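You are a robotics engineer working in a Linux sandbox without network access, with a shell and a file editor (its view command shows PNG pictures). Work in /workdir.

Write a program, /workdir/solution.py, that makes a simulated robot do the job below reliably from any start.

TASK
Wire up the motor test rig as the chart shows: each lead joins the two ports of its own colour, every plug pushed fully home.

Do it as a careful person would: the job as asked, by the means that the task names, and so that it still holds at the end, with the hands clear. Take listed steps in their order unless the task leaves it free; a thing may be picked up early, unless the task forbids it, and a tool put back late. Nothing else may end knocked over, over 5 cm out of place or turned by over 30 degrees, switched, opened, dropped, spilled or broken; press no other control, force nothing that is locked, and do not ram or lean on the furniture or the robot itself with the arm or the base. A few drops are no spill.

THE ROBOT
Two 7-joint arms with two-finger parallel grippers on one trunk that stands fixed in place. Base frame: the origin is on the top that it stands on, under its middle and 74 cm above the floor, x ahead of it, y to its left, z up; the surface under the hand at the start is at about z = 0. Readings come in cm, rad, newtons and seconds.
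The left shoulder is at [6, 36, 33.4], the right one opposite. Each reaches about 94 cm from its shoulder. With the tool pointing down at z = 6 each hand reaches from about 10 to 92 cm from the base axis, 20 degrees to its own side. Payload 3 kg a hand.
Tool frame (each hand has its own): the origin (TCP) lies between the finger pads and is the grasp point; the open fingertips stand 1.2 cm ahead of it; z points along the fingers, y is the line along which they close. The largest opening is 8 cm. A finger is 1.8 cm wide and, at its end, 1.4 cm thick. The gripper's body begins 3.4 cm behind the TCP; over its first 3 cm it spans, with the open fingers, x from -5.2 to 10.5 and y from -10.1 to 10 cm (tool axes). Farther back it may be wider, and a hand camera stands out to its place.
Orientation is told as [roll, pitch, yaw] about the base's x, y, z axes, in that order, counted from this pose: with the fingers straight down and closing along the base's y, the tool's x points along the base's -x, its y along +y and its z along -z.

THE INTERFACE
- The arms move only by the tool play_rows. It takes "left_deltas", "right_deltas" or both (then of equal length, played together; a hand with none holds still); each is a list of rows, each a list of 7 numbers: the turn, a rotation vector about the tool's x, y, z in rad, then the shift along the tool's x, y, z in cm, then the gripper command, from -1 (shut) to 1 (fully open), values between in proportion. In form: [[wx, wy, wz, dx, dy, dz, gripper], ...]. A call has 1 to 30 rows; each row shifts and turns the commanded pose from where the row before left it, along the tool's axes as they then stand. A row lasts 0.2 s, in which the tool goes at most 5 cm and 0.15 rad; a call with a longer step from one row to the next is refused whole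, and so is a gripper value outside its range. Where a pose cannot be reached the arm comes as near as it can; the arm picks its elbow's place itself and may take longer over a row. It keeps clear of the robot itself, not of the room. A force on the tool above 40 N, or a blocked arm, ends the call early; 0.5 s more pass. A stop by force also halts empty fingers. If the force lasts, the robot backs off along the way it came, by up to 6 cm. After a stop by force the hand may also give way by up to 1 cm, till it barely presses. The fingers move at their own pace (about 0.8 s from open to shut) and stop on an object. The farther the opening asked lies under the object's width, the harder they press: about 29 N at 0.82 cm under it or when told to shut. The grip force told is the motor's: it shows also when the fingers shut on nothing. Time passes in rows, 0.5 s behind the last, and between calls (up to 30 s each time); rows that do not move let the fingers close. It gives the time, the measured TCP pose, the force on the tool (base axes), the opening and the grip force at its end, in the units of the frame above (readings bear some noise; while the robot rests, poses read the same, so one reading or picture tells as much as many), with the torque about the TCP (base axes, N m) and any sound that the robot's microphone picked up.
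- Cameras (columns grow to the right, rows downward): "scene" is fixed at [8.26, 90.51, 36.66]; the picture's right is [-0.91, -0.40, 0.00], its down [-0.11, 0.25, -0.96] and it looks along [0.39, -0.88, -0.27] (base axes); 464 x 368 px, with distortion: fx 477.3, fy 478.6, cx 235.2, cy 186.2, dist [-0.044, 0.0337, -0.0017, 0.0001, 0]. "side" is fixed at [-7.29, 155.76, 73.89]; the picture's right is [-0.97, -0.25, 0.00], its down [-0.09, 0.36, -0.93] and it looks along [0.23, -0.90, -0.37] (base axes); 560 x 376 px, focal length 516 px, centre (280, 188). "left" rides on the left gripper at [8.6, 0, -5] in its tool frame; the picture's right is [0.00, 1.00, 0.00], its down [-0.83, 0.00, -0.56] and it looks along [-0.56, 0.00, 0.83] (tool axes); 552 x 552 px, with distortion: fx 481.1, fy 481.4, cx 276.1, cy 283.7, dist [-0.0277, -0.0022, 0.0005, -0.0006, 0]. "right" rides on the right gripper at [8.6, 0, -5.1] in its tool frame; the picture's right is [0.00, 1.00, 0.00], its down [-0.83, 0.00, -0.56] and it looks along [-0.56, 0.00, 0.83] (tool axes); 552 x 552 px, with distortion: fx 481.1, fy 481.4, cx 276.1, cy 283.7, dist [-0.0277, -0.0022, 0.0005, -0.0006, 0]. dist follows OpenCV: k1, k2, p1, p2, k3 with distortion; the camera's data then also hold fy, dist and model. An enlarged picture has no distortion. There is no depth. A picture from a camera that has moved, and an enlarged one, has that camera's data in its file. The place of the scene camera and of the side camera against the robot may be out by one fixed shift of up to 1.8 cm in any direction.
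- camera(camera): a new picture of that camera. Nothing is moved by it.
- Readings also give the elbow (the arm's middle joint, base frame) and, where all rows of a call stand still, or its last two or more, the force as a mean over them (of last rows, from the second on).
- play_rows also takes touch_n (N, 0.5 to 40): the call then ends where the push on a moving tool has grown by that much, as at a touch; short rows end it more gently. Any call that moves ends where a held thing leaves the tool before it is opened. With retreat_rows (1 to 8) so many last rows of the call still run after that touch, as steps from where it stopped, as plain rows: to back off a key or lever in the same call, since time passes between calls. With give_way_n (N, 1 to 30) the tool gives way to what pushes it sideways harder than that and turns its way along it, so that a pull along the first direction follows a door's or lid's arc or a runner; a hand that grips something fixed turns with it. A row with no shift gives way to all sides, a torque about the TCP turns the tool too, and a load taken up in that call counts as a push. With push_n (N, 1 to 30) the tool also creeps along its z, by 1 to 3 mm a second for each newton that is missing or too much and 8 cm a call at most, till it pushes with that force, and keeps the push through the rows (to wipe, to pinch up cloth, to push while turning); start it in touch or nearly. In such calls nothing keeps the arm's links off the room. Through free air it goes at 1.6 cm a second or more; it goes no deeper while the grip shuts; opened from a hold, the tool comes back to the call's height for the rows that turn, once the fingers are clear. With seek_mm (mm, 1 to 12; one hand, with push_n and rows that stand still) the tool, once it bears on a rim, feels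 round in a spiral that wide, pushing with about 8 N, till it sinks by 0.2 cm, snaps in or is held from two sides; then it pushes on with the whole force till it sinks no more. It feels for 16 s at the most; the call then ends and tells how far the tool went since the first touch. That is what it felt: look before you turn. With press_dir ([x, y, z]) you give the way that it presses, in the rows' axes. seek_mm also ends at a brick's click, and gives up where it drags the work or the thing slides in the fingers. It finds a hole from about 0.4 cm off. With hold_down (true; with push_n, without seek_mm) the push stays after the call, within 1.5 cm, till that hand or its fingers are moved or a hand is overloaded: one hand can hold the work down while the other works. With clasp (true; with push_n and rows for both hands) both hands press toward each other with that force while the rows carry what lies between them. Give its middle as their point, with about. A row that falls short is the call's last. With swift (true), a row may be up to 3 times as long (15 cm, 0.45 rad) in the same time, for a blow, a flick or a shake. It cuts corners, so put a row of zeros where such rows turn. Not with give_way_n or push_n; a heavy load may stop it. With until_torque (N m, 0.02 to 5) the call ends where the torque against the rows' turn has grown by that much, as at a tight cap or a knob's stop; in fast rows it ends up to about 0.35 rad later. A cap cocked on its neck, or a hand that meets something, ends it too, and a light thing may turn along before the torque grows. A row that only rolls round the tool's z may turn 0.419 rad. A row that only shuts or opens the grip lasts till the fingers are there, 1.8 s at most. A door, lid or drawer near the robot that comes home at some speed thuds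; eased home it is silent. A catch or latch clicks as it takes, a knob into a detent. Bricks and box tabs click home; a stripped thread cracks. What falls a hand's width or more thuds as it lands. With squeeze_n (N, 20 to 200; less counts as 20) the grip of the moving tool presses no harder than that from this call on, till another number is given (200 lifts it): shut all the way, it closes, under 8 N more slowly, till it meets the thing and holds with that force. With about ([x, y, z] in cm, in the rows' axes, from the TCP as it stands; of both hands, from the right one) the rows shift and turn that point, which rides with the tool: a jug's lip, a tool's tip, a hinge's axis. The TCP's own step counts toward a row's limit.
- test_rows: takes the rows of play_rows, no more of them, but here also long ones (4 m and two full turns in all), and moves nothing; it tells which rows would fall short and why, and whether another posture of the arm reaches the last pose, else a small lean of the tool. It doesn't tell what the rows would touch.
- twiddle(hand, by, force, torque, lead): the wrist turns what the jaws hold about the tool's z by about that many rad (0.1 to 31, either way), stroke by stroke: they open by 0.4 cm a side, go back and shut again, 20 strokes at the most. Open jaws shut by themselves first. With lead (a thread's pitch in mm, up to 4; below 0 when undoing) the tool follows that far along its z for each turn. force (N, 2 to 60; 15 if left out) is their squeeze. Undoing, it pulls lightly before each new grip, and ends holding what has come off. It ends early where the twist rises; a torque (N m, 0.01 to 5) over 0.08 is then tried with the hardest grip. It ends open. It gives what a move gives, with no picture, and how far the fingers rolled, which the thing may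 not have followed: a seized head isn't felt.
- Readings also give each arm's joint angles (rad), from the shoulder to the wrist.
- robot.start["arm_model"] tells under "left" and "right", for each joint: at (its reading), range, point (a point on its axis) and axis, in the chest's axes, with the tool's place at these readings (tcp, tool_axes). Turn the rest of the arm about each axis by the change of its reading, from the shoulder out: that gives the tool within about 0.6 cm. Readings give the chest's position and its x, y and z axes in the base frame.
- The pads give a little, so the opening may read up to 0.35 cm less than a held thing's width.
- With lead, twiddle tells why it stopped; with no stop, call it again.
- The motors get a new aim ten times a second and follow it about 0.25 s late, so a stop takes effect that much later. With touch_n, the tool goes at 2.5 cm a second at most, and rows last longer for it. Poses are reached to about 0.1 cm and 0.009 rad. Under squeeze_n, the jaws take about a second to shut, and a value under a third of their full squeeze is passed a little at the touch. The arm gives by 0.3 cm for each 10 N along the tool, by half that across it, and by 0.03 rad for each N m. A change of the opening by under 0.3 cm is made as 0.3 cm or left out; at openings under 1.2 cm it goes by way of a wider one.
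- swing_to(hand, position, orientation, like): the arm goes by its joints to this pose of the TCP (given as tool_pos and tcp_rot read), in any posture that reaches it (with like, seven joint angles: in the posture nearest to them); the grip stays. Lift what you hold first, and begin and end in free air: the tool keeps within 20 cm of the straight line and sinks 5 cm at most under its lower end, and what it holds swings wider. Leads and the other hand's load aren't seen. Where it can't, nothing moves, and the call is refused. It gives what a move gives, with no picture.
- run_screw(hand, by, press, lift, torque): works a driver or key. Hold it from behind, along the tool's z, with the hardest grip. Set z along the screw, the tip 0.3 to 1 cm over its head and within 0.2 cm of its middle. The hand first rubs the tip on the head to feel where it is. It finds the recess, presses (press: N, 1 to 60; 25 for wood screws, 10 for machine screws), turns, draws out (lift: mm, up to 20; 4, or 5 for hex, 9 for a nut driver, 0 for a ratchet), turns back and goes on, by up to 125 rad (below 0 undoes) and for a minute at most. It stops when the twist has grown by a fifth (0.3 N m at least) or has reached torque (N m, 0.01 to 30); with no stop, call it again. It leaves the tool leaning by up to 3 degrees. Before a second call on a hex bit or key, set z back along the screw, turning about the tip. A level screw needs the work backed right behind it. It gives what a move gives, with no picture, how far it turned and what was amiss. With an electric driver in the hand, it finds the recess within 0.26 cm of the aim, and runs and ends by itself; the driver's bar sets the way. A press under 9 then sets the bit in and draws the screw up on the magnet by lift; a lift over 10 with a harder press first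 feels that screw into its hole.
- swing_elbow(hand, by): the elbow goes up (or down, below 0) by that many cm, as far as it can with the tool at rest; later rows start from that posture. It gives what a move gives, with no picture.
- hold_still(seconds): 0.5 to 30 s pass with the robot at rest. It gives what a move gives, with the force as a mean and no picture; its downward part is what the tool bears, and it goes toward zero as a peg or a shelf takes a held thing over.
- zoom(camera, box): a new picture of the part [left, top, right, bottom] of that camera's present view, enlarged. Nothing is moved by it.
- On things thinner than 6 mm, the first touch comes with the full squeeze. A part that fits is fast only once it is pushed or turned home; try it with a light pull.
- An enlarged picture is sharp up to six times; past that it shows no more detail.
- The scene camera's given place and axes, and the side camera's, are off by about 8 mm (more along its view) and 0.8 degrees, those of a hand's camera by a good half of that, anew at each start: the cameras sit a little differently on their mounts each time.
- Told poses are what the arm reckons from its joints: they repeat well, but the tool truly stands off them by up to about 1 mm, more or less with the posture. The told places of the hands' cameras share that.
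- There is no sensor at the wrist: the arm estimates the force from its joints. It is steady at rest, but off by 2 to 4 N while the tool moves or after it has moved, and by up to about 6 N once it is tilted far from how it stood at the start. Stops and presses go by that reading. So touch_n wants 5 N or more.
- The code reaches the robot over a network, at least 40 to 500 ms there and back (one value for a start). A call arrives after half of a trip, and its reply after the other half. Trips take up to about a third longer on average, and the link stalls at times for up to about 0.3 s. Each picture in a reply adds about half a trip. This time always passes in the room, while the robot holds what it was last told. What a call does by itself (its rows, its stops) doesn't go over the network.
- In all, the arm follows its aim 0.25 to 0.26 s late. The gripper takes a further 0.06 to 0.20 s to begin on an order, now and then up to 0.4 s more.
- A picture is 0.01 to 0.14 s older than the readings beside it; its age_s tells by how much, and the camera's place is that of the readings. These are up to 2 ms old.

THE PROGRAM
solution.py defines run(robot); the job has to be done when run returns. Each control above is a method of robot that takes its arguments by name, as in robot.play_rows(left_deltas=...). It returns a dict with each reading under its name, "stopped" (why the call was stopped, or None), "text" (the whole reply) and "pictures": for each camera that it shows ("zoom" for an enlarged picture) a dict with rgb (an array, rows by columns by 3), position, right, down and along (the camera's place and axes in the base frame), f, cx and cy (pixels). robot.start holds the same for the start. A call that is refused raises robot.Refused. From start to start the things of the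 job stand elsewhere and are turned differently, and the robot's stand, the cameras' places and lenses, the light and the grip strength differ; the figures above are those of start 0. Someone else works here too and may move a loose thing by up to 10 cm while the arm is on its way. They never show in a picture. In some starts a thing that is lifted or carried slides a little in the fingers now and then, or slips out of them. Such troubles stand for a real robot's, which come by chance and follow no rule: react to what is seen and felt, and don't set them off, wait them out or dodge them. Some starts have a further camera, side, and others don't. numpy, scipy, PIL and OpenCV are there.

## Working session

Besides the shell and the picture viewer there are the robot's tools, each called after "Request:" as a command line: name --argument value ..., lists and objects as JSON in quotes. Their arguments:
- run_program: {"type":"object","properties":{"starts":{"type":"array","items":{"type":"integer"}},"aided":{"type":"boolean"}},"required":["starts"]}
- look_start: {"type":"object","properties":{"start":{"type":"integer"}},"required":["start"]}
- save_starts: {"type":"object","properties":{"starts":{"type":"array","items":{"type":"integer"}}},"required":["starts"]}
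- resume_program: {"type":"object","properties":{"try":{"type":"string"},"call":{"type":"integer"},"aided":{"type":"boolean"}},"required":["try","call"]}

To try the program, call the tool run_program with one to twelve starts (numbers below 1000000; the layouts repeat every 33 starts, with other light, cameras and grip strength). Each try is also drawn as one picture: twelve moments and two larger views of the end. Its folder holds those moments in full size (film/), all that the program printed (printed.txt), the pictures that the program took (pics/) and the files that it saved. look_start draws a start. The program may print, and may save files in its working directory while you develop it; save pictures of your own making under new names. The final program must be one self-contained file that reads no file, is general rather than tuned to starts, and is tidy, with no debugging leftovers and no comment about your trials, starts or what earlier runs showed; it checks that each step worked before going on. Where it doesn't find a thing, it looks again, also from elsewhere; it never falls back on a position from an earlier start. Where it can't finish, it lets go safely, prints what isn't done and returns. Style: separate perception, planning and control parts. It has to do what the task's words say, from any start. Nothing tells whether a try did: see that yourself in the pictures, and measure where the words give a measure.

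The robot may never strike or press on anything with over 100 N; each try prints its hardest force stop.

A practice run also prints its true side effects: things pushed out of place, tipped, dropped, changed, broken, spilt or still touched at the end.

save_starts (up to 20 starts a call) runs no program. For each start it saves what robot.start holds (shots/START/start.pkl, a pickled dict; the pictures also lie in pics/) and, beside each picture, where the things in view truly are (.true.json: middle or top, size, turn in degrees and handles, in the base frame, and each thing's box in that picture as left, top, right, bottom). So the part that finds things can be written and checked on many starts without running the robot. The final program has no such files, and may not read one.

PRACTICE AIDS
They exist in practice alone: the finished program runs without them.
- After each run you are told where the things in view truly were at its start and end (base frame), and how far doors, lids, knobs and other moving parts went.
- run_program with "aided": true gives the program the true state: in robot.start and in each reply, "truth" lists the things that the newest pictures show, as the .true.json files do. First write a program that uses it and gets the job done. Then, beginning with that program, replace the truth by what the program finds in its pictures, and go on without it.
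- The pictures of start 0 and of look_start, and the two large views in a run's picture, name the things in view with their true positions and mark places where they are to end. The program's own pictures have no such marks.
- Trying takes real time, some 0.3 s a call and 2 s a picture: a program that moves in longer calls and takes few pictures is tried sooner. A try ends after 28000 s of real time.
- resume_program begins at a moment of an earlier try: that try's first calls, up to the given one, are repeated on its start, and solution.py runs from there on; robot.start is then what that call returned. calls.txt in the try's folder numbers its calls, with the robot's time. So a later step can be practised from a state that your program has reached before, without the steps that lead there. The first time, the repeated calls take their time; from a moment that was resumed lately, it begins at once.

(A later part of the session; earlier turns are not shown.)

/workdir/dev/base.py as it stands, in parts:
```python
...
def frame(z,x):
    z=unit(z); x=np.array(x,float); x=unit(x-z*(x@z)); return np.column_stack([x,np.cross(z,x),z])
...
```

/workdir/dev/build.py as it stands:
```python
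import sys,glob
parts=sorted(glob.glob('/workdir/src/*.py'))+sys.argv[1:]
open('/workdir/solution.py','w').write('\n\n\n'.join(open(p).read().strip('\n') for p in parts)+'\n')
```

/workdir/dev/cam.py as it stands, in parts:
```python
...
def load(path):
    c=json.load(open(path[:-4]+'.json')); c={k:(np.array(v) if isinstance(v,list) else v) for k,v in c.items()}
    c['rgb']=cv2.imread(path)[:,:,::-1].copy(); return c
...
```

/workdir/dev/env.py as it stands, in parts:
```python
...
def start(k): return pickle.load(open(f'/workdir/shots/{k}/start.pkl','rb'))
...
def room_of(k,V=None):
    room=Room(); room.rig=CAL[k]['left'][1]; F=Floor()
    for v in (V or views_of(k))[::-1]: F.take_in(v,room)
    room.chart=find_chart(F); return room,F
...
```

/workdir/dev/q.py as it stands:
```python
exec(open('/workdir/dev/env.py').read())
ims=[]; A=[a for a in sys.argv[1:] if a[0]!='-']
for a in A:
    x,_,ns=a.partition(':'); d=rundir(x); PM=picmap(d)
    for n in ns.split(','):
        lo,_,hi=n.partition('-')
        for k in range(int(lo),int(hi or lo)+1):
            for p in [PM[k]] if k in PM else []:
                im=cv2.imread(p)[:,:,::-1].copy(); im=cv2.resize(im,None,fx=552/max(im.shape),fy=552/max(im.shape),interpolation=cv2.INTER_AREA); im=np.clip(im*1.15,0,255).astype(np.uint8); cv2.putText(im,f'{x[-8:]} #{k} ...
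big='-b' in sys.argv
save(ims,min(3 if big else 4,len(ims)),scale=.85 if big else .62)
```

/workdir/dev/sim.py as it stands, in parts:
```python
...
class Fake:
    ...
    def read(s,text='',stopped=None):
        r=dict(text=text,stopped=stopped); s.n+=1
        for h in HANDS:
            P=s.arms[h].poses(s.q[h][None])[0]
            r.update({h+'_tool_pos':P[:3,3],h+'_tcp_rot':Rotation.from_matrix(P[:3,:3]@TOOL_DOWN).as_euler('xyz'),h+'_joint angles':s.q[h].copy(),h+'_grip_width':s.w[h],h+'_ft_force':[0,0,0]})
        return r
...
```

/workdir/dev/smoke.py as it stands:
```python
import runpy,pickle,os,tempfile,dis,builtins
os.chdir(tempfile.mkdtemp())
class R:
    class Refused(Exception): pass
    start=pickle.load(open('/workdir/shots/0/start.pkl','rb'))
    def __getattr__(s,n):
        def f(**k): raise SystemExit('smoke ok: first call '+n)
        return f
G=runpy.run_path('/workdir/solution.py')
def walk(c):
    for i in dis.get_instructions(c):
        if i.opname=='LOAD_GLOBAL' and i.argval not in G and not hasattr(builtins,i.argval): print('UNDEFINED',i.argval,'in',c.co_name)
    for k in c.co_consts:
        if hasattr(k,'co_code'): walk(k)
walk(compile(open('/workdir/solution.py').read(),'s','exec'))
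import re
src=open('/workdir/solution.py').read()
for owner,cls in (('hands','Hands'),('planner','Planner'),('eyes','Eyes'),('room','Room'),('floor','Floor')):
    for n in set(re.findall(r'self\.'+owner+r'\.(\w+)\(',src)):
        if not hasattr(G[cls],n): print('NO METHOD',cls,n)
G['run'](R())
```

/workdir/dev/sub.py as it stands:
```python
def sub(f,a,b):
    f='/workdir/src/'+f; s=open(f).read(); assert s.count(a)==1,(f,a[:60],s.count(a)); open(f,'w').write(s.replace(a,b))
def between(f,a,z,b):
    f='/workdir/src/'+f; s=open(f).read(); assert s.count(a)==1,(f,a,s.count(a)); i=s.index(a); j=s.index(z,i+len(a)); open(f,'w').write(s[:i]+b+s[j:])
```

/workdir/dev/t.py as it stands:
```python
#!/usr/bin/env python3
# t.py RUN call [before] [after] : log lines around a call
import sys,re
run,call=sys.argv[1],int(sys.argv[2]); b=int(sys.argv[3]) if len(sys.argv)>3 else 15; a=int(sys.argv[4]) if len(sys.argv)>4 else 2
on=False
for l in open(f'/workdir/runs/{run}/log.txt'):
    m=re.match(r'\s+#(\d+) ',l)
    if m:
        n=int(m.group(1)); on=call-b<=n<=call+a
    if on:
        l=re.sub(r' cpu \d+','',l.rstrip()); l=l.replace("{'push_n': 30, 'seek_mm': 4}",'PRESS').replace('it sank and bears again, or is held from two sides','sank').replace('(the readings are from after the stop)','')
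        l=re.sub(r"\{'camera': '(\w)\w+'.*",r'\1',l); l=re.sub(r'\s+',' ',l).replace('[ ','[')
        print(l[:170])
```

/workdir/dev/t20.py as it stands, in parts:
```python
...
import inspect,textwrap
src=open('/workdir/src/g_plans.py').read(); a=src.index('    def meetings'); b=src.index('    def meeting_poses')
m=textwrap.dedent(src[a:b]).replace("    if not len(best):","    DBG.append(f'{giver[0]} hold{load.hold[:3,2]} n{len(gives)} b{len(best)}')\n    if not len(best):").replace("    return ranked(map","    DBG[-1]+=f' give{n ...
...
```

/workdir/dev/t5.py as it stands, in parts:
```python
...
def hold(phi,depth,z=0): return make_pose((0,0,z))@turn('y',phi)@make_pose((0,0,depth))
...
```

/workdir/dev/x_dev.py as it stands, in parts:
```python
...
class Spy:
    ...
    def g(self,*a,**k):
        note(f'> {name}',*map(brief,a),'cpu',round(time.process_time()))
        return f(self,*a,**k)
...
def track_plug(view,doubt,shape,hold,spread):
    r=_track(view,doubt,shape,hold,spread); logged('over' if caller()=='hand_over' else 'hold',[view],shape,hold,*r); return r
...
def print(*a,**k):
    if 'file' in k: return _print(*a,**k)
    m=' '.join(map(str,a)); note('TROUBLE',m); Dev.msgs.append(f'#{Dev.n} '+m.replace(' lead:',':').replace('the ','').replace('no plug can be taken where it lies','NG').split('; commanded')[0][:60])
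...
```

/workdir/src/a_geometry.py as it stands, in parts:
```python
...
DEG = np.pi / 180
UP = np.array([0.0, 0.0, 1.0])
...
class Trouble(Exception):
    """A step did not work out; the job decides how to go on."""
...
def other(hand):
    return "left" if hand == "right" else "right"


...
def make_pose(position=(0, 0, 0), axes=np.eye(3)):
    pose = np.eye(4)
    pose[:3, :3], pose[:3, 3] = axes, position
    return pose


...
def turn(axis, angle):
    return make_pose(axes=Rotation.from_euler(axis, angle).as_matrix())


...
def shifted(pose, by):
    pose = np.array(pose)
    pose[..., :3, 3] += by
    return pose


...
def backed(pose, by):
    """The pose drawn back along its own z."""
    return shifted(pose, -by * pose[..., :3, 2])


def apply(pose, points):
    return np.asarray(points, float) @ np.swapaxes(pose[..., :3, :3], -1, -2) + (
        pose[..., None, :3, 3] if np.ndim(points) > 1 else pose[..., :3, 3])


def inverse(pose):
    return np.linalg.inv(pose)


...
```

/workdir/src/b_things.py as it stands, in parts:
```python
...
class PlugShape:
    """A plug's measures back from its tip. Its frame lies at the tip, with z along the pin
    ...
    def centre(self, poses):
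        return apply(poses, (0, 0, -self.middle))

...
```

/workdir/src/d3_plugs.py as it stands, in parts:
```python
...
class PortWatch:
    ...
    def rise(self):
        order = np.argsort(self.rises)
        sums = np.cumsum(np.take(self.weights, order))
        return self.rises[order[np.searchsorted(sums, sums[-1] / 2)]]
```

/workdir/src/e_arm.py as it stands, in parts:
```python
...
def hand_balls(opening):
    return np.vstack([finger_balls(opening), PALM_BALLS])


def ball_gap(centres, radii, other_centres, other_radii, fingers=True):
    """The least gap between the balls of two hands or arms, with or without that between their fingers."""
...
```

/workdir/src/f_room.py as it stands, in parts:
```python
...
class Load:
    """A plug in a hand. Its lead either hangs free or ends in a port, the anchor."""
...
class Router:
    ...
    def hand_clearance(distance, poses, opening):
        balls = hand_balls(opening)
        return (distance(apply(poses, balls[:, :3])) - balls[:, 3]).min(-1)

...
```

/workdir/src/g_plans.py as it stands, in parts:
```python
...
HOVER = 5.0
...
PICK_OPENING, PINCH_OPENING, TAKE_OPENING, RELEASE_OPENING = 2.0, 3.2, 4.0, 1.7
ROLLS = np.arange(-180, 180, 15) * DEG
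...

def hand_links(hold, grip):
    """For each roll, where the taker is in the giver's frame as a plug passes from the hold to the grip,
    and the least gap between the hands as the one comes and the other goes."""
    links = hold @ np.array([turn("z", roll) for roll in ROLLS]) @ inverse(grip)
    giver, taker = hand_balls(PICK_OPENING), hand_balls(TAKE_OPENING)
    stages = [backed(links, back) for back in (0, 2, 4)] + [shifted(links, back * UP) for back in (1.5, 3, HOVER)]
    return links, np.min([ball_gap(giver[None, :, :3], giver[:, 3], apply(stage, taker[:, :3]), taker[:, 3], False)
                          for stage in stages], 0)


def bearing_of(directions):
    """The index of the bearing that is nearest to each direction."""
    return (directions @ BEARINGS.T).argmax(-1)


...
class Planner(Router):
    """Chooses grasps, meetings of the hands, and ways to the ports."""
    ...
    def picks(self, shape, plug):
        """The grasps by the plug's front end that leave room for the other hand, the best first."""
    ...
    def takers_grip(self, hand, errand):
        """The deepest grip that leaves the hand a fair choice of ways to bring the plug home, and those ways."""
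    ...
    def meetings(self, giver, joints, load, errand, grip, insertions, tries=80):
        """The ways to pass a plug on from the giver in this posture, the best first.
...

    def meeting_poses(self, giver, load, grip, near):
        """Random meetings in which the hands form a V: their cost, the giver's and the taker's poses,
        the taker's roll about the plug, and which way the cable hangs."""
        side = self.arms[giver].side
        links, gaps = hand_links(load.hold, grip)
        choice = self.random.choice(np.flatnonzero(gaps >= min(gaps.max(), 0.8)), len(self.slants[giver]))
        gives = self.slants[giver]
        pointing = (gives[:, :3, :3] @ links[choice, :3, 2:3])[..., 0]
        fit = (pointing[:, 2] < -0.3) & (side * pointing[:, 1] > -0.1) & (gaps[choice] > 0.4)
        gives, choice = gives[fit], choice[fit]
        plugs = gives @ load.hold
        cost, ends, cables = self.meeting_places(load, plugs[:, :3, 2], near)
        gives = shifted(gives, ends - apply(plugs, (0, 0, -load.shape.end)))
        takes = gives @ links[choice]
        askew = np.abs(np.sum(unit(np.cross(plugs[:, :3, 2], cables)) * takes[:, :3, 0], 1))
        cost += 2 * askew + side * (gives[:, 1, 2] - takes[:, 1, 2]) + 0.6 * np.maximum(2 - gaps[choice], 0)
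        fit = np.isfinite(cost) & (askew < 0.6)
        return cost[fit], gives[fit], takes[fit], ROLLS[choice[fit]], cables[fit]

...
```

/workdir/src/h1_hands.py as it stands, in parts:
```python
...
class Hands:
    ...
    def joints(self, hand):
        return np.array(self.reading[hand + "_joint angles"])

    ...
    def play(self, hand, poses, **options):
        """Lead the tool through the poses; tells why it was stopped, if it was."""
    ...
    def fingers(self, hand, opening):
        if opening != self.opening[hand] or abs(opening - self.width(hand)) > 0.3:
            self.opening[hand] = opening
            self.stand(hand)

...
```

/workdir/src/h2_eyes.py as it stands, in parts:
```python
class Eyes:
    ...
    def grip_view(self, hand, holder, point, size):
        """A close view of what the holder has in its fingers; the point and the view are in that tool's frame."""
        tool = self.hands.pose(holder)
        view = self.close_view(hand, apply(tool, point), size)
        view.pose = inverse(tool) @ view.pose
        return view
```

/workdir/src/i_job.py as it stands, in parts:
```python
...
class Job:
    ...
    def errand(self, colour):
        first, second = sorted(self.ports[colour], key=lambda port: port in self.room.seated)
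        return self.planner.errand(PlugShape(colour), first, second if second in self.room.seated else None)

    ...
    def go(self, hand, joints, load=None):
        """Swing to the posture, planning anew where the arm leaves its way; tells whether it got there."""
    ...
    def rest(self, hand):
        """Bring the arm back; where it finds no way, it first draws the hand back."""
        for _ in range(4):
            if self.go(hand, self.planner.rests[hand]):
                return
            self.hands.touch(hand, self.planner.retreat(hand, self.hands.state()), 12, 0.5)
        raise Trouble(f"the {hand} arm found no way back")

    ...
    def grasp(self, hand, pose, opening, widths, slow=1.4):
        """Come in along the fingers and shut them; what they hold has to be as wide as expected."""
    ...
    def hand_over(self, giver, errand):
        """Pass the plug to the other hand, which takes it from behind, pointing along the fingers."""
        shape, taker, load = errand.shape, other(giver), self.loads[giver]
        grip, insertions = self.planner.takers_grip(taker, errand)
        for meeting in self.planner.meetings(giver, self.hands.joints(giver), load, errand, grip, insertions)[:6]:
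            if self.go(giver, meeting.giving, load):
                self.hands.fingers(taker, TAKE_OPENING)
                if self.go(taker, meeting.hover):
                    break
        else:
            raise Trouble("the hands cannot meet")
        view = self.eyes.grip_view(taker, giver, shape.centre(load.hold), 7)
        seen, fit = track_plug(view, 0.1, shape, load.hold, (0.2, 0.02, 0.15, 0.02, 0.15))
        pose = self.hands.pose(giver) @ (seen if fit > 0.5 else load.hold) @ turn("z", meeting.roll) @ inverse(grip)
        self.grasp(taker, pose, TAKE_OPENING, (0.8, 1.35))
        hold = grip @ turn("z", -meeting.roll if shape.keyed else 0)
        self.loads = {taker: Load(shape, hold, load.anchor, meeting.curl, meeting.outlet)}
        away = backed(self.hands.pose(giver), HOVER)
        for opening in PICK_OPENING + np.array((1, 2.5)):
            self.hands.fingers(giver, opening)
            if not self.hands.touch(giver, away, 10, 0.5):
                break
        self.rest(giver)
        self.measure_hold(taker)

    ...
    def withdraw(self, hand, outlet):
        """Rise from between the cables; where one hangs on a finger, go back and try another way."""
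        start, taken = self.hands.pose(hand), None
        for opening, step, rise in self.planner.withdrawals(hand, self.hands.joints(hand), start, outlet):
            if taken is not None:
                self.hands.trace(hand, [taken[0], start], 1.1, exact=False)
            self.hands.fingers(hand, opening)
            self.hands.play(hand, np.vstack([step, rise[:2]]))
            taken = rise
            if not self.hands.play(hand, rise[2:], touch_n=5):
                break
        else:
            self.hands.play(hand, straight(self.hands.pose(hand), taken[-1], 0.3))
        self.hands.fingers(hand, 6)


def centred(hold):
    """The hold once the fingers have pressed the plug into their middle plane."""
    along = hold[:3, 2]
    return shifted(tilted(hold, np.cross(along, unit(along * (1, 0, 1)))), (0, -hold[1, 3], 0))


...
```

View /workdir/dev/a.png

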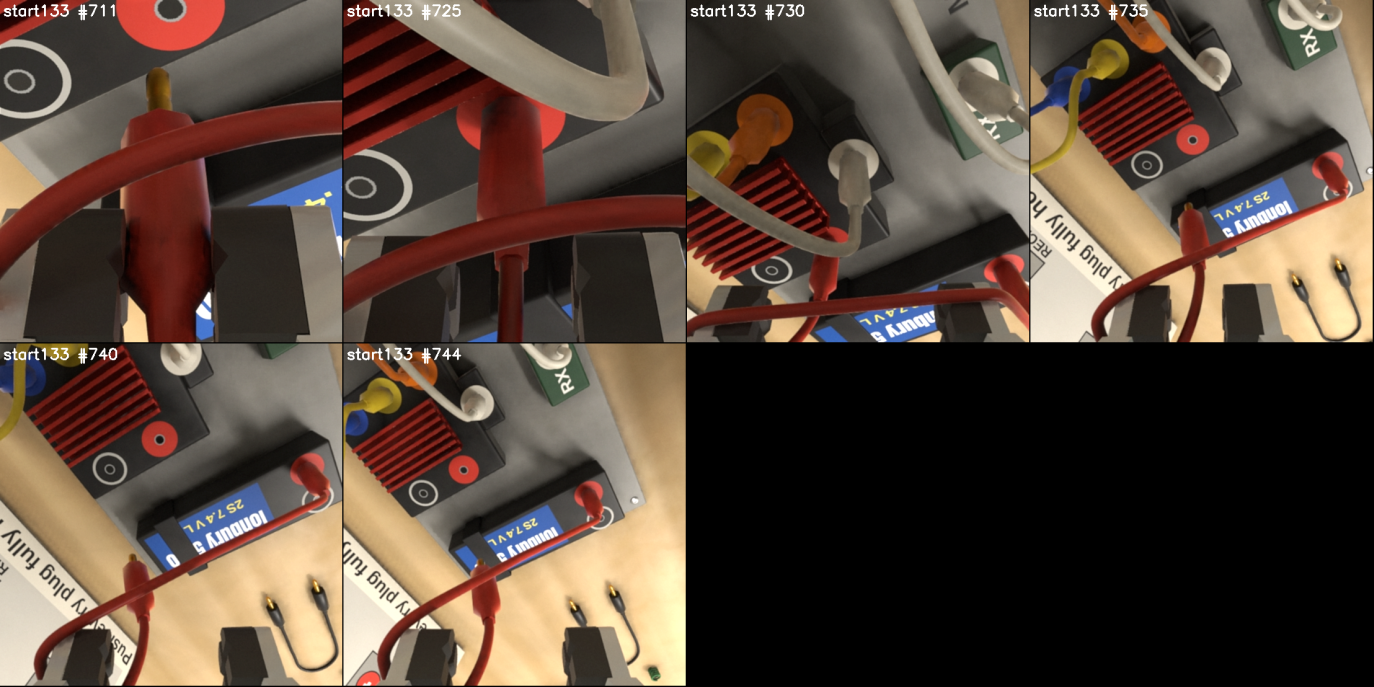

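```bash
cd /workdir && python3 dev/t.py 091_start125 785 22 1 | cut -c1-200; python3 dev/t.py 091_start125 805 0 22 | cut -c1-200; grep -c "swing_to REFUSED" runs/091*/log.txt runs/089*/log.txt | sed 's/runs.//;s/.log.txt//' | tr '\n' ' '
```

```text
 #763 t1296 swin l [42.11 20.59 19.74] [-9 19 178] w 3.48 F [-0. -1. 3.]
 #764 t1298 swin l [40.07 19.01 12.86] [12 19 -153] w 3.48 F [0. -1. 2.]
 #765 t1301 swin l [30.62 24.01 7.06] [7 -1 -132] w 3.48 F [-1. 1. 2.]
 #766 t1302 swin l [27.71 26.81 6.37] [0 -4 -125] w 3.48 F [-1. -1. 1.]
 #767 zoom l
 fit 58 near black [26.88 25.56 0.64] slope -10 moved [-0. 0.04 0.04] [-0. -0.01] roll 0 fit [0.85] | err [0.08 -0.14 -0.06] 81
 #768 t1304 play l [27.62 26.69 2.72] [0 -4 -125] w 1.98 F [-1. 0. 3.]
 #769 t1305 play l [27.67 26.55 1.38] [0 -4 -125] w 1.98 F [0. 1. 2.] {'touch_n': 12}
 #770 t1307 play l [27.67 26.55 1.39] [0 -4 -125] w 1.02 F [0. 1. 2.]
 #771 t1308 play l [26.38 26.25 9.29] [0 -4 -125] w 1.02 F [2. 2. 2.]
> hand_over left black>6
 #772 swing_to REFUSED it found no way there; nothing moved
 #773 t1316 play l [40.88 22.61 9.65] [17 11 -105] w 1.02 F [-1. -0. 2.]
 #774 swing_to REFUSED it found no way there; nothing moved
 #775 t1321 play l [36.83 21.6 11.56] [21 16 -84] w 1.01 F [4. -0. 2.]
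 #776 t1323 swin l [35. 21.36 12.55] [18 4 -99] w 1.02 F [-1. 1. 2.]
 #777 swing_to REFUSED it found no way there; nothing moved
 #778 t1329 play l [33.66 20.72 13.04] [11 5 -97] w 1.01 F [-0. 0. 0.]
 #779 t1330 play l [33.46 20.95 13.33] [10 5 -97] w 1.01 F [-1. -1. 1.]
 #780 swing_to REFUSED it found no way there; nothing moved
 #781 t1337 play l [35.87 18.85 9.83] [17 5 -107] w 1.01 F [0. -0. 1.]
 #782 swing_to REFUSED it found no way there; nothing moved
 #783 t1343 play l [34.84 21.81 11.99] [6 32 -110] w 0.98 F [0. -1. 1.]
 #784 t1345 swin l [34.26 22.72 12.95] [15 7 -119] w 0.98 F [1. -1. 2.]
 #785 swing_to REFUSED it found no way there; nothing moved
 #786 t1351 play l [33.61 24. 13.88] [8 22 -115] w 0.98 F [1. 1. 3.]
 #805 t1391 play l [36.82 23.76 7.93] [2 15 -121] w 0.98 F [-0. -2. 2.]
 #806 swing_to REFUSED it found no way there; nothing moved
 #807 t1399 play l [35.27 22.61 4.82] [7 7 -89] w 0.98 F [0. 2. 2.]
 #808 t1401 swin l [36.12 23.55 6.52] [1 -2 -106] w 0.98 F [-0. -1. 1.]
 #809 t1402 swin l [36.26 24.44 7.73] [0 0 -120] w 0.98 F [0. -1. 0.]
 #810 t1404 play l [36.92 25.21 3.61] [0 0 -121] w 0.98 F [-0. 0. 1.]
 #811 t1406 play l [37.46 25.87 1.75] [0 0 -120] w 0.98 F [-1. 0. 2.] {'touch_n': 8}
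 #812 t1407 play l [37.46 25.88 1.75] [0 0 -120] w 1.69 F [-0. 0. 2.]
 #813 t1408 play l [37.51 25.9 3.94] [0 0 -120] w 1.69 F [1. -0. 2.]
 #814 t1409 play l [37.52 25.89 3.93] [0 0 -120] w 5.5 F [1. -0. 1.]
 #815 t1410 play l [37.48 25.9 5.03] [0 0 -120] w 5.5 F [0. 1. 1.]
 #816 t1417 play l [37.5 25.91 19.84] [0 0 -120] w 5.5 F [-1. 0. -1.] {'touch_n': 5}
 #817 t1417 play l [37.59 25.93 19.82] [0 0 -120] w 5.99 F [-2. 0. -0.]
 set down at [37.15 25.5 3.5 ]
 #818 t1420 swin l [36.97 37.03 44.01] [0 0 -90] w 5.99 F [2. 0. 3.]
> check_ports
> watch_ports .
 #819 t1420 play l [36.98 37.01 44. ] [0 0 -90] w 7.99 F [2. 0. 3.]
 #820 t1423 swin l [37.22 17.36 31.16] [-1 1 -60] w 7.99 F [1. 2. 3.]
 #821 t1424 swin l [29.31 7.46 22.85] [0 2 -40] w 7.99 F [0. 0. 3.]
 #822 zoom l
 port 0 [-0.02 1.5 0.16] [np.float64(0.0)]
 #823 zoom l
 port 3 [-0.03 1.5 0.2 ] [np.float64(0.0)]
 #824 zoom l
 port 1 [0.03 1.5 0.22] [np.float64(0.0)]
 #825 zoom l
 port 4 [0.01 1.5 0.19] [np.float64(0.0)]
 #826 zoom l
 port 2 [-0.01 1.5 0.22] [np.float64(0.0)]
 #827 zoom l
 port 5 [0.04 1.1 0.1 ] [np.float64(0.0)]
091_start125:13 091_start126:1 091_start127:5 091_start128:3 091_start129:1 091_start130:0 091_start131:8 091_start132:2 091_start133:1 091_start134:1 091_start135:0 091_start136:0 089_start113:2 089_start114:1 089_start115:3 089_start116:8 089_start117:2 089_start118:4 089_start119:12 089_start120:2 089_start121:0 089_start122:1 089_start123:13 089_start124:0 
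```

```bash
cd /workdir && python3 dev/t.py 091_start135 462 8 40 | cut -c1-190; grep -n "^> \|TROUBLE" runs/091_start135/log.txt | sed -n '/white/,$p' | grep -v "measure_hold\|regrip\|twist_\|watch_ports\|line_up\|tap_for\|rock_home\|choose_pick\|set_down right\|set_down left" | cut -d: -f2- | sed 's/ cpu.*//' | tr '\n' '|' | cut -c1-3000
```

```text
 #454 t882 play r [25.32 9.99 2.32] [0 16 105] w 1.05 F [-1. 1. -3.]
 #455 t884 play r [26.28 7.22 9.05] [0 16 105] w 1.05 F [-2. -0. -4.]
> hand_over right white>8
 #456 t887 swin r [23.61 6.69 11.82] [2 24 -141] w 1.05 F [1. 0. -1.]
 #457 t888 play l [37.02 37.06 43.99] [0 0 -90] w 3.97 F [0. -1. 0.]
 #458 t891 swin l [31.11 16.84 14.98] [-62 18 -47] w 3.97 F [2. 2. 0.]
 #459 t892 swin l [30.31 14.23 14.1 ] [-63 34 -37] w 3.97 F [2. 3. -2.]
 #460 t894 swin l [29.4 11.45 13.59] [-61 50 -28] w 3.97 F [1. 2. -1.]
 #461 zoom l
 fit 38 over white [1.56 -0.01 1.22] slope -53 moved [-0.34 0.41 -0.27] [0.46 -0.57] roll 10 fit 0.66
 #462 t896 play l [27.73 10. 11.34] [-110 52 -66] w 3.97 F [0. 3. -3.] the arm was blocked
TROUBLE white lead: the left hand did not get there (stopped in row 8 (left hand): the arm was blocked; the commanded pose is now the measured one)
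 SNAP recover
 #463 camera l
 #464 camera r
 #465 zoom s
> recover
> set_down left
 #466 t899 play l [29.41 11.42 10.86] [-110 52 -66] w 3.97 F [0. 5. -3.]
 #467 t901 play l [29.38 11.39 10.85] [-110 52 -66] w 1.67 F [0. 5. -3.]
 #468 t903 play l [30.21 12.08 10.74] [-109 53 -66] w 1.67 F [0. 3. 0.]
 #469 t904 play l [30.34 12.17 10.6 ] [-109 53 -65] w 1.67 F [0. 7. 1.] {'touch_n': 5} the force on the tool changed by as much as was asked
 GUARD [4.7 3.1 -4.1]
 #470 camera l
 #471 t906 play l [29.33 11.42 10.81] [-110 52 -67] w 1.67 F [1. 6. -1.]
 #472 t907 play l [30.22 12.08 10.68] [-109 52 -66] w 1.67 F [-0. 5. -1.]
 #473 t908 play l [30.33 12.12 10.67] [-110 52 -66] w 1.67 F [0. 5. -1.] {'touch_n': 5} the force on the tool changed by as much as was asked
 GUARD [1.7 3.4 -3.7]
 #474 camera l
 #475 t911 play l [30.99 12.61 10.61] [-109 53 -66] w 1.67 F [-1. 1. 7.]
 #476 t914 play l [31.01 12.63 10.58] [-109 53 -66] w 6.01 F [2. 4. -1.]
 #477 t917 swin l [38.62 31.48 35.77] [-23 -5 -75] w 6.01 F [0. -1. 0.]
 #478 t918 swin l [37.02 37.06 44.02] [0 0 -90] w 6.01 F [1. 1. 1.]
> set_down right
 #479 t919 play r [23.87 5.3 11.77] [2 24 -141] w 1.05 F [2. 1. -1.]
 #480 t922 swin r [19.01 7.17 7.7 ] [0 0 180] w 1.05 F [-3. -0. -3.]
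 #481 t923 play r [18.2 7.76 3.86] [0 0 -180] w 1.05 F [-2. 0. 6.]
 #482 t925 play r [17.35 8.06 1.71] [0 0 180] w 0.99 F [0. -1. 5.] {'touch_n': 8}
 #483 t927 play r [17.33 8.06 1.71] [0 0 180] w 1.71 F [1. 1. -1.]
 #484 t928 play r [17.44 8.12 3.7 ] [0 0 180] w 1.71 F [-2. -1. -1.]
 #485 t930 play r [17.43 8.13 3.68] [0 0 180] w 5.49 F [-1. -1. -1.]
 #486 t931 play r [17.38 8.14 4.8 ] [0 0 -176] w 5.49 F [-1. 0. -0.]
 #487 t933 play r [17.54 8.09 8.32] [0 0 -162] w 5.49 F [-0. 0. -1.] {'touch_n': 5} the force on the tool changed by as much as was asked
 GUARD [-0.2 -0.2 1. ]
 #488 camera r
 #489 t936 play r [17.37 8.07 3.67] [0 -1 -180] w 5.49 F [-2. 0. -2.]
 #490 t937 play r [17.37 8.07 3.67] [0 -1 -180] w 1.71 F [-2. -0. -2.]
 #491 t938 play r [17.46 8.17 4.78] [1 0 -176] w 1.71 F [-1. 0. -2.]
 #492 t944 play r [17.55 8.24 15.86] [0 0 -134] w 1.71 F [1. -1. -1.] {'touch_n': 5}
 #493 t946 play r [17.54 8.24 15.85] [0 0 -134] w 5.98 F [1. -1. -1.]
 set down at [17.86 7.9 3.5 ]
 #494 t948 swin r [36.98 -37.09 44.02] [0 0 90] w 5.98 F [-0. -0. -1.]
> check_ports
> watch_ports .
 #495 t950 play l [37.05 37.03 44.01] [0 0 -90] w 8.0 F [0. 2. 1.]
 #496 t952 swin l [37.27 17.31 31.14] [0 1 -60] w 8.0 F [0. -0. 2.]
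 #497 t954 swin l [29.33 7.45 22.76] [0 2 -40] w 8.0 F [2. 1. 2.]
 #498 zoom l
 port 0 [-0.06 1.5 0.19] [np.float64(0.0)]
 #499 zoom l
 port 3 [0.01 1.1 0.11] [np.float64(0.0)]
 #500 zoom l
 port 1 [0.02 1.5 0.23] [np.float64(0.0)]
 #501 zoom l
 port 4 [-0.02 1.5 0.21] [np.float64(0.0)]
 #502 zoom l
 port 2 [0.03 1.5 0.19] [np.float64(0.0)]
> connect white>9|> pick_up white>9|> hand_over right white>9|> plug_in left white>9|> lay_down left white>9 .|> push_blade_home left white>9 .|> leave_plug left white>9|> connect white>8|> pick_up white>8|> hand_over right white>8|TROUBLE white lead: the left hand did not get there (stopped in row 8 (left hand): the arm was blocked; the commanded pose is now the measured one)|> recover|> check_ports|> connect white>8|> pick_up white>8|> hand_over left white>8|> plug_in right white>8|> push_blade_home right white>8 .|> leave_plug right white>8|> check_ports|TROUBLE white lead: a plug is out of its port again|> connect white>8|> pick_up white>8|> rearrange white>8 .|> pinch_up white>8 . .|TROUBLE white lead: the grasp missed|> recover|> check_ports|> connect white>8|> pick_up white>8|> rearrange white>8 .|> pinch_up white>8 . .|TROUBLE white lead: no plug can be taken where it lies|> recover|> check_ports|> connect red>10|> pick_up red>10|TROUBLE red lead: something is in the fingers' way|> recover|> check_ports|> connect red>10|> pick_up red>10|TROUBLE red lead: something is in the fingers' way|> recover|> check_ports|> connect red>10|> pick_up red>10|> rearrange red>10 .|> pinch_up red>10 . .|TROUBLE red lead: no plug can be taken where it lies|> recover|> check_ports|> connect red>10|> pick_up red>10|> hand_over left red>10|> plug_in right red>10|> lay_down right red>10 .|> push_pin_home right red>10 . False|> leave_plug right red>10|>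 connect red>7|> pick_up red>7|> hand_over right red>7|> plug_in left red>7|> push_pin_home left red>7 . False|> leave_plug left red>7|> connect black>11|> pick_up black>11|> hand_over left black>11|> plug_in right black>11|> lay_down right black>11 .|> push_pin_home right black>11 . False|> leave_plug right black>11|> connect black>6|> pick_up black>6|> hand_over right black>6|> plug_in left black>6|> push_pin_home left black>6 . False|> leave_plug left black>6|> check_ports .|> wire_leads|> connect white>8|> pick_up white>8|> hand_over left white>8|> plug_in right white>8|> push_blade_home right white>8 .|> leave_plug right white>8|TROUBLE white lead: the plug does not look home|> recover|> check_ports|> check_ports .|TROUBLE white lead: a plug stands 0.20 cm high|> seat_again white 9 .|> grasp_standing white>9 .|> leave_plug right white>9|> wire_leads|> check_ports .|
```

```bash
cd /workdir && cat > dev/ov.py <<'EOF'
import re,glob,sys,numpy as np
R=[]
for d in sorted(sum([glob.glob('/workdir/runs/'+g) for g in sys.argv[1:]],[])):
    L=open(d+'/log.txt').read().split('\n')
    for i,l in enumerate(L):
        if ' over ' in l and l.lstrip().startswith('fit'):
            m=re.search(r'moved \[(.*?)\] \[(.*?)\] roll (-?\d+) fit ([\d.]+)',l); a=np.degrees(np.arcsin(min(1,np.linalg.norm(np.fromstring(m[2],sep=' '))))); f=float(m[4])
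            nxt=next((x for x in L[i:] if x.startswith('TROUBLE') or x.startswith('> plug_in')),'')
            R.append((a,f,d[-12:],l.split()[3],nxt[:90]))
A=np.array([r[0] for r in R]); print(len(R),np.percentile(A,[50,90,95,99]).round(1))
for r in sorted(R)[::-1][:22]: print(round(r[0]),*r[1:])
print('troubles at small angles:',[(round(r[0]),r[2],r[4][8:60]) for r in R if r[4].startswith('TR') and r[0]<12])
EOF
python3 dev/ov.py '091*' '089*' '085*' '084*' | cut -c1-900; python3 dev/q.py 091_start135:461,463,464,465 | tail -1
```

```text
605 [ 2.3  4.9  6.3 15.7]
47 0.66 091_start135 white TROUBLE white lead: the left hand did not get there (stopped in row 8 (left hand): the arm
34 0.72 091_start125 white > plug_in left white>8 cpu 45
22 0.7 089_start116 yellow > plug_in right yellow>4 cpu 31
19 0.71 /084_start91 white > plug_in right white>8 cpu 46
18 0.55 089_start117 black TROUBLE black lead: the grasp missed
17 0.76 089_start123 white > plug_in left white>9 cpu 40
16 0.59 /084_start92 black > plug_in left black>6 cpu 91
14 0.82 085_start102 white > plug_in left white>9 cpu 44
14 0.74 089_start123 white > plug_in left white>8 cpu 260
14 0.7 089_start123 yellow > plug_in left yellow>4 cpu 27
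13 0.64 085_start107 black > plug_in left black>6 cpu 71
13 0.83 091_start134 white > plug_in right white>8 cpu 54
12 0.64 089_start117 orange > plug_in right orange>5 cpu 38
9 0.61 /084_start98 yellow > plug_in left yellow>4 cpu 30
9 0.59 085_start109 red > plug_in left red>7 cpu 76
9 0.66 089_start119 white > plug_in left white>9 cpu 148
8 0.69 085_start105 white > plug_in left white>8 cpu 142
8 0.7 085_start101 red > plug_in right red>10 cpu 94
8 0.46 /084_start91 black > plug_in left black>6 cpu 81
8 0.69 089_start123 black > plug_in left black>6 cpu 105
8 0.59 085_start103 yellow > plug_in left yellow>4 cpu 24
8 0.65 /084_start96 orange > plug_in right orange>5 cpu 32
troubles at small angles: [(1, '089_start123', 'white lead: the right arm found no way back')]
```

View /workdir/dev/a.png

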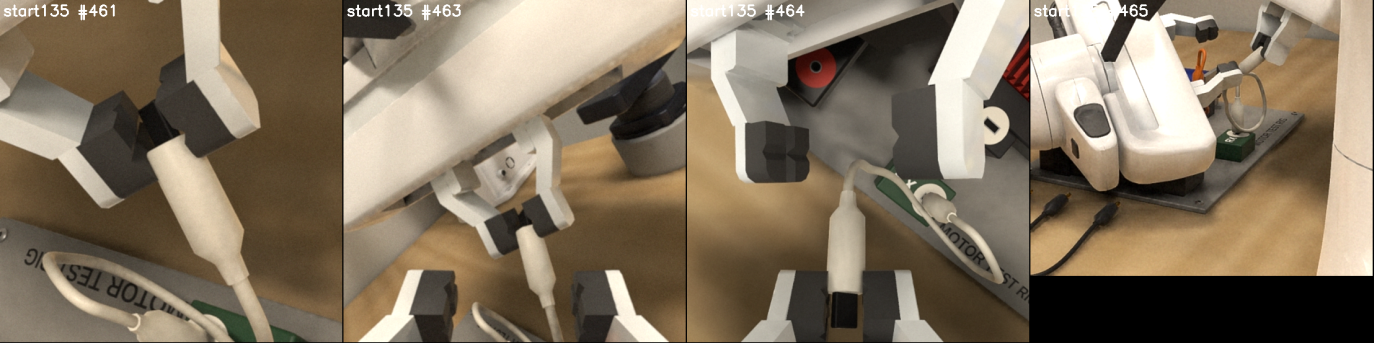

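```bash
cd /workdir && cat > /tmp/e.py <<'EOF'
exec(open('/workdir/dev/sub.py').read())
sub('i_job.py','''        pose = self.hands.pose(giver) @ (seen if fit > 0.5 else load.hold) @ turn("z", meeting.roll) @ inverse(grip)
        self.grasp(taker''','''        seen = seen if fit > 0.5 else load.hold
        pose = self.hands.pose(giver) @ seen @ turn("z", meeting.roll) @ inverse(grip)
        if seen[:3, 2] @ load.hold[:3, 2] < np.cos(10 * DEG) and not self.planner.can_take(self.hands.pose(giver), pose):
            load.hold = centred(seen)
            raise Trouble("the plug has swivelled out of the other hand's reach")
        self.grasp(taker''')
sub('g_plans.py','''    def meeting_poses(self, giver, load, grip, near):''','''    def can_take(self, giving, taking):
        """Whether the taker can come to its pose without touching the room or the giver at its own."""
        poses = np.array([backed(taking, back) for back in (0, 2, 4)])
        return min(hands_gap(inverse(giving) @ poses).min(),
                   self.hand_clearance(self.room.distance, poses, TAKE_OPENING).min()) > 0

    def meeting_poses(self, giver, load, grip, near):''')
between('g_plans.py','def hand_links(hold, grip):','def bearing_of','''def hands_gap(links):
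    """The gap between the hands for each pose of the taker in the giver's frame."""
    giver, taker = hand_balls(PICK_OPENING), hand_balls(TAKE_OPENING)
    return ball_gap(giver[None, :, :3], giver[:, 3], apply(links, taker[:, :3]), taker[:, 3], False)


def hand_links(hold, grip):
    """For each roll, where the taker is in the giver's frame as a plug passes from the hold to the grip,
    and the least gap between the hands as the one comes and the other goes."""
    links = hold @ np.array([turn("z", roll) for roll in ROLLS]) @ inverse(grip)
    stages = [backed(links, back) for back in (0, 2, 4)] + [shifted(links, back * UP) for back in (1.5, 3, HOVER)]
    return links, np.min([hands_gap(stage) for stage in stages], 0)


''')
sub('i_job.py','''            self.hands.play(hand, np.vstack([step, rise[:2]]))
            taken = rise
            if not self.hands.play(hand, rise[2:], touch_n=5):
                break
''','''            taken = rise
            if not (self.hands.play(hand, np.vstack([step, rise[:2]]), touch_n=12)
                    or self.hands.play(hand, rise[2:], touch_n=5)):
                break
''')
EOF
python3 /tmp/e.py; awk 'length>120{print FILENAME": "FNR}' src/*.py; sed -n '/def hand_over/,/def measure_hold/p' src/i_job.py
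```

```text
src/i_job.py: 395
    def hand_over(self, giver, errand):
        """Pass the plug to the other hand, which takes it from behind, pointing along the fingers."""
        shape, taker, load = errand.shape, other(giver), self.loads[giver]
        grip, insertions = self.planner.takers_grip(taker, errand)
        for meeting in self.planner.meetings(giver, self.hands.joints(giver), load, errand, grip, insertions)[:6]:
            if self.go(giver, meeting.giving, load):
                self.hands.fingers(taker, TAKE_OPENING)
                if self.go(taker, meeting.hover):
                    break
        else:
            raise Trouble("the hands cannot meet")
        view = self.eyes.grip_view(taker, giver, shape.centre(load.hold), 7)
        seen, fit = track_plug(view, 0.1, shape, load.hold, (0.2, 0.02, 0.15, 0.02, 0.15))
        seen = seen if fit > 0.5 else load.hold
        pose = self.hands.pose(giver) @ seen @ turn("z", meeting.roll) @ inverse(grip)
        if seen[:3, 2] @ load.hold[:3, 2] < np.cos(10 * DEG) and not self.planner.can_take(self.hands.pose(giver), pose):
            load.hold = centred(seen)
            raise Trouble("the plug has swivelled out of the other hand's reach")
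        self.grasp(taker, pose, TAKE_OPENING, (0.8, 1.35))
        hold = grip @ turn("z", -meeting.roll if shape.keyed else 0)
        self.loads = {taker: Load(shape, hold, load.anchor, meeting.curl, meeting.outlet)}
        away = backed(self.hands.pose(giver), HOVER)
        for opening in PICK_OPENING + np.array((1, 2.5)):
            self.hands.fingers(giver, opening)
            if not self.hands.touch(giver, away, 10, 0.5):
                break
        self.rest(giver)
        self.measure_hold(taker)

    def measure_hold(self, hand, spread=TAKEN, least_fit=0.25):
```

```bash
cd /workdir && cat > /tmp/e.py <<'EOF'
exec(open('/workdir/dev/sub.py').read())
between('i_job.py','    def hand_over(self, giver, errand):','        self.grasp(taker, pose, TAKE_OPENING','''    def meet(self, giver, errand, grip, insertions):
        """Bring the hands together; gives the meeting."""
        taker, load = other(giver), self.loads[giver]
        self.rest(taker)
        for meeting in self.planner.meetings(giver, self.hands.joints(giver), load, errand, grip, insertions)[:6]:
            if self.go(giver, meeting.giving, load):
                self.hands.fingers(taker, TAKE_OPENING)
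                if self.go(taker, meeting.hover):
                    return meeting
        raise Trouble("the hands cannot meet")

    def hand_over(self, giver, errand):
        """Pass the plug to the other hand, which takes it from behind, pointing along the fingers."""
        shape, taker, load = errand.shape, other(giver), self.loads[giver]
        grip, insertions = self.planner.takers_grip(taker, errand)
        for _ in range(2):
            meeting = self.meet(giver, errand, grip, insertions)
            view = self.eyes.grip_view(taker, giver, shape.centre(load.hold), 7)
            seen, fit = track_plug(view, 0.1, shape, load.hold, (0.2, 0.02, 0.15, 0.02, 0.15))
            seen, giving = seen if fit > 0.5 else load.hold, self.hands.pose(giver)
            pose = giving @ seen @ turn("z", meeting.roll) @ inverse(grip)
            if seen[:3, 2] @ load.hold[:3, 2] > np.cos(10 * DEG) or self.planner.can_take(giving, pose):
                break
            load.hold = centred(seen)
        else:
            raise Trouble("the plug swivels in the fingers")
''')
EOF
python3 /tmp/e.py; cat > dev/t_m.py <<'EOF'
exec(open('/workdir/dev/env.py').read())
room,F=room_of(0); P=Planner(start(0),room,F); sh=PlugShape('white'); room.seated[9]=np.array([1.,0,0])
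E=P.errand(sh,8,9); plug=make_pose((20,10,.6))@turn('z',1.)@turn('y',np.pi/2)
pk=P.picks(sh,plug)[0]; hold=inverse(pk.pose)@plug
grip,ins=P.takers_grip(other(pk.hand),E)
for a in (-60,-47,-25,0,25,47,70):
    c=make_pose((0,0,1.)); h=c@turn('y',a*DEG)@inverse(c)@hold; L=Load(sh,h,E.anchor)
    M=P.meetings(pk.hand,pk.hover,L,E,grip,ins); print(a,len(M),M and round(M[0].cost,1),end=' ')
    if M: g=P.arms[pk.hand].poses(M[0].giving[None])[0]; print(P.can_take(g,g@h@turn('z',M[0].roll)@inverse(grip)),P.can_take(g,g@hold@turn('z',M[0].roll)@inverse(grip)),end='')
    print()
EOF
python3 dev/t_m.py 2>&1 | tail -12
```

```text
-60 0 [] 
-47 0 [] 
-25 0 [] 
0 15 5.9 True True
25 13 5.5 True True
47 3 23.5 True True
70 0 [] 
```

```bash
cd /workdir && python3 dev/build.py && python3 dev/lint.py | head; python3 dev/smoke.py 2>&1 | tail -3; awk 'length>120{print FILENAME": "FNR}' solution.py; grep -n "open(\|pickle\|truth\|Dev\." solution.py | head; grep -n "def meet\b\|def can_take\|touch_n=12" solution.py; cp -r src dev/bak/src_092; ls runs | tail -3
```

```text
undefined set() 2619 lines
smoke ok: first call play_rows
1631:    def can_take(self, giving, taking):
2314:    def meet(self, giver, errand, grip, insertions):
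2602:            if not (self.hands.play(hand, np.vstack([step, rise[:2]]), touch_n=12)
091_start134
091_start135
091_start136
```

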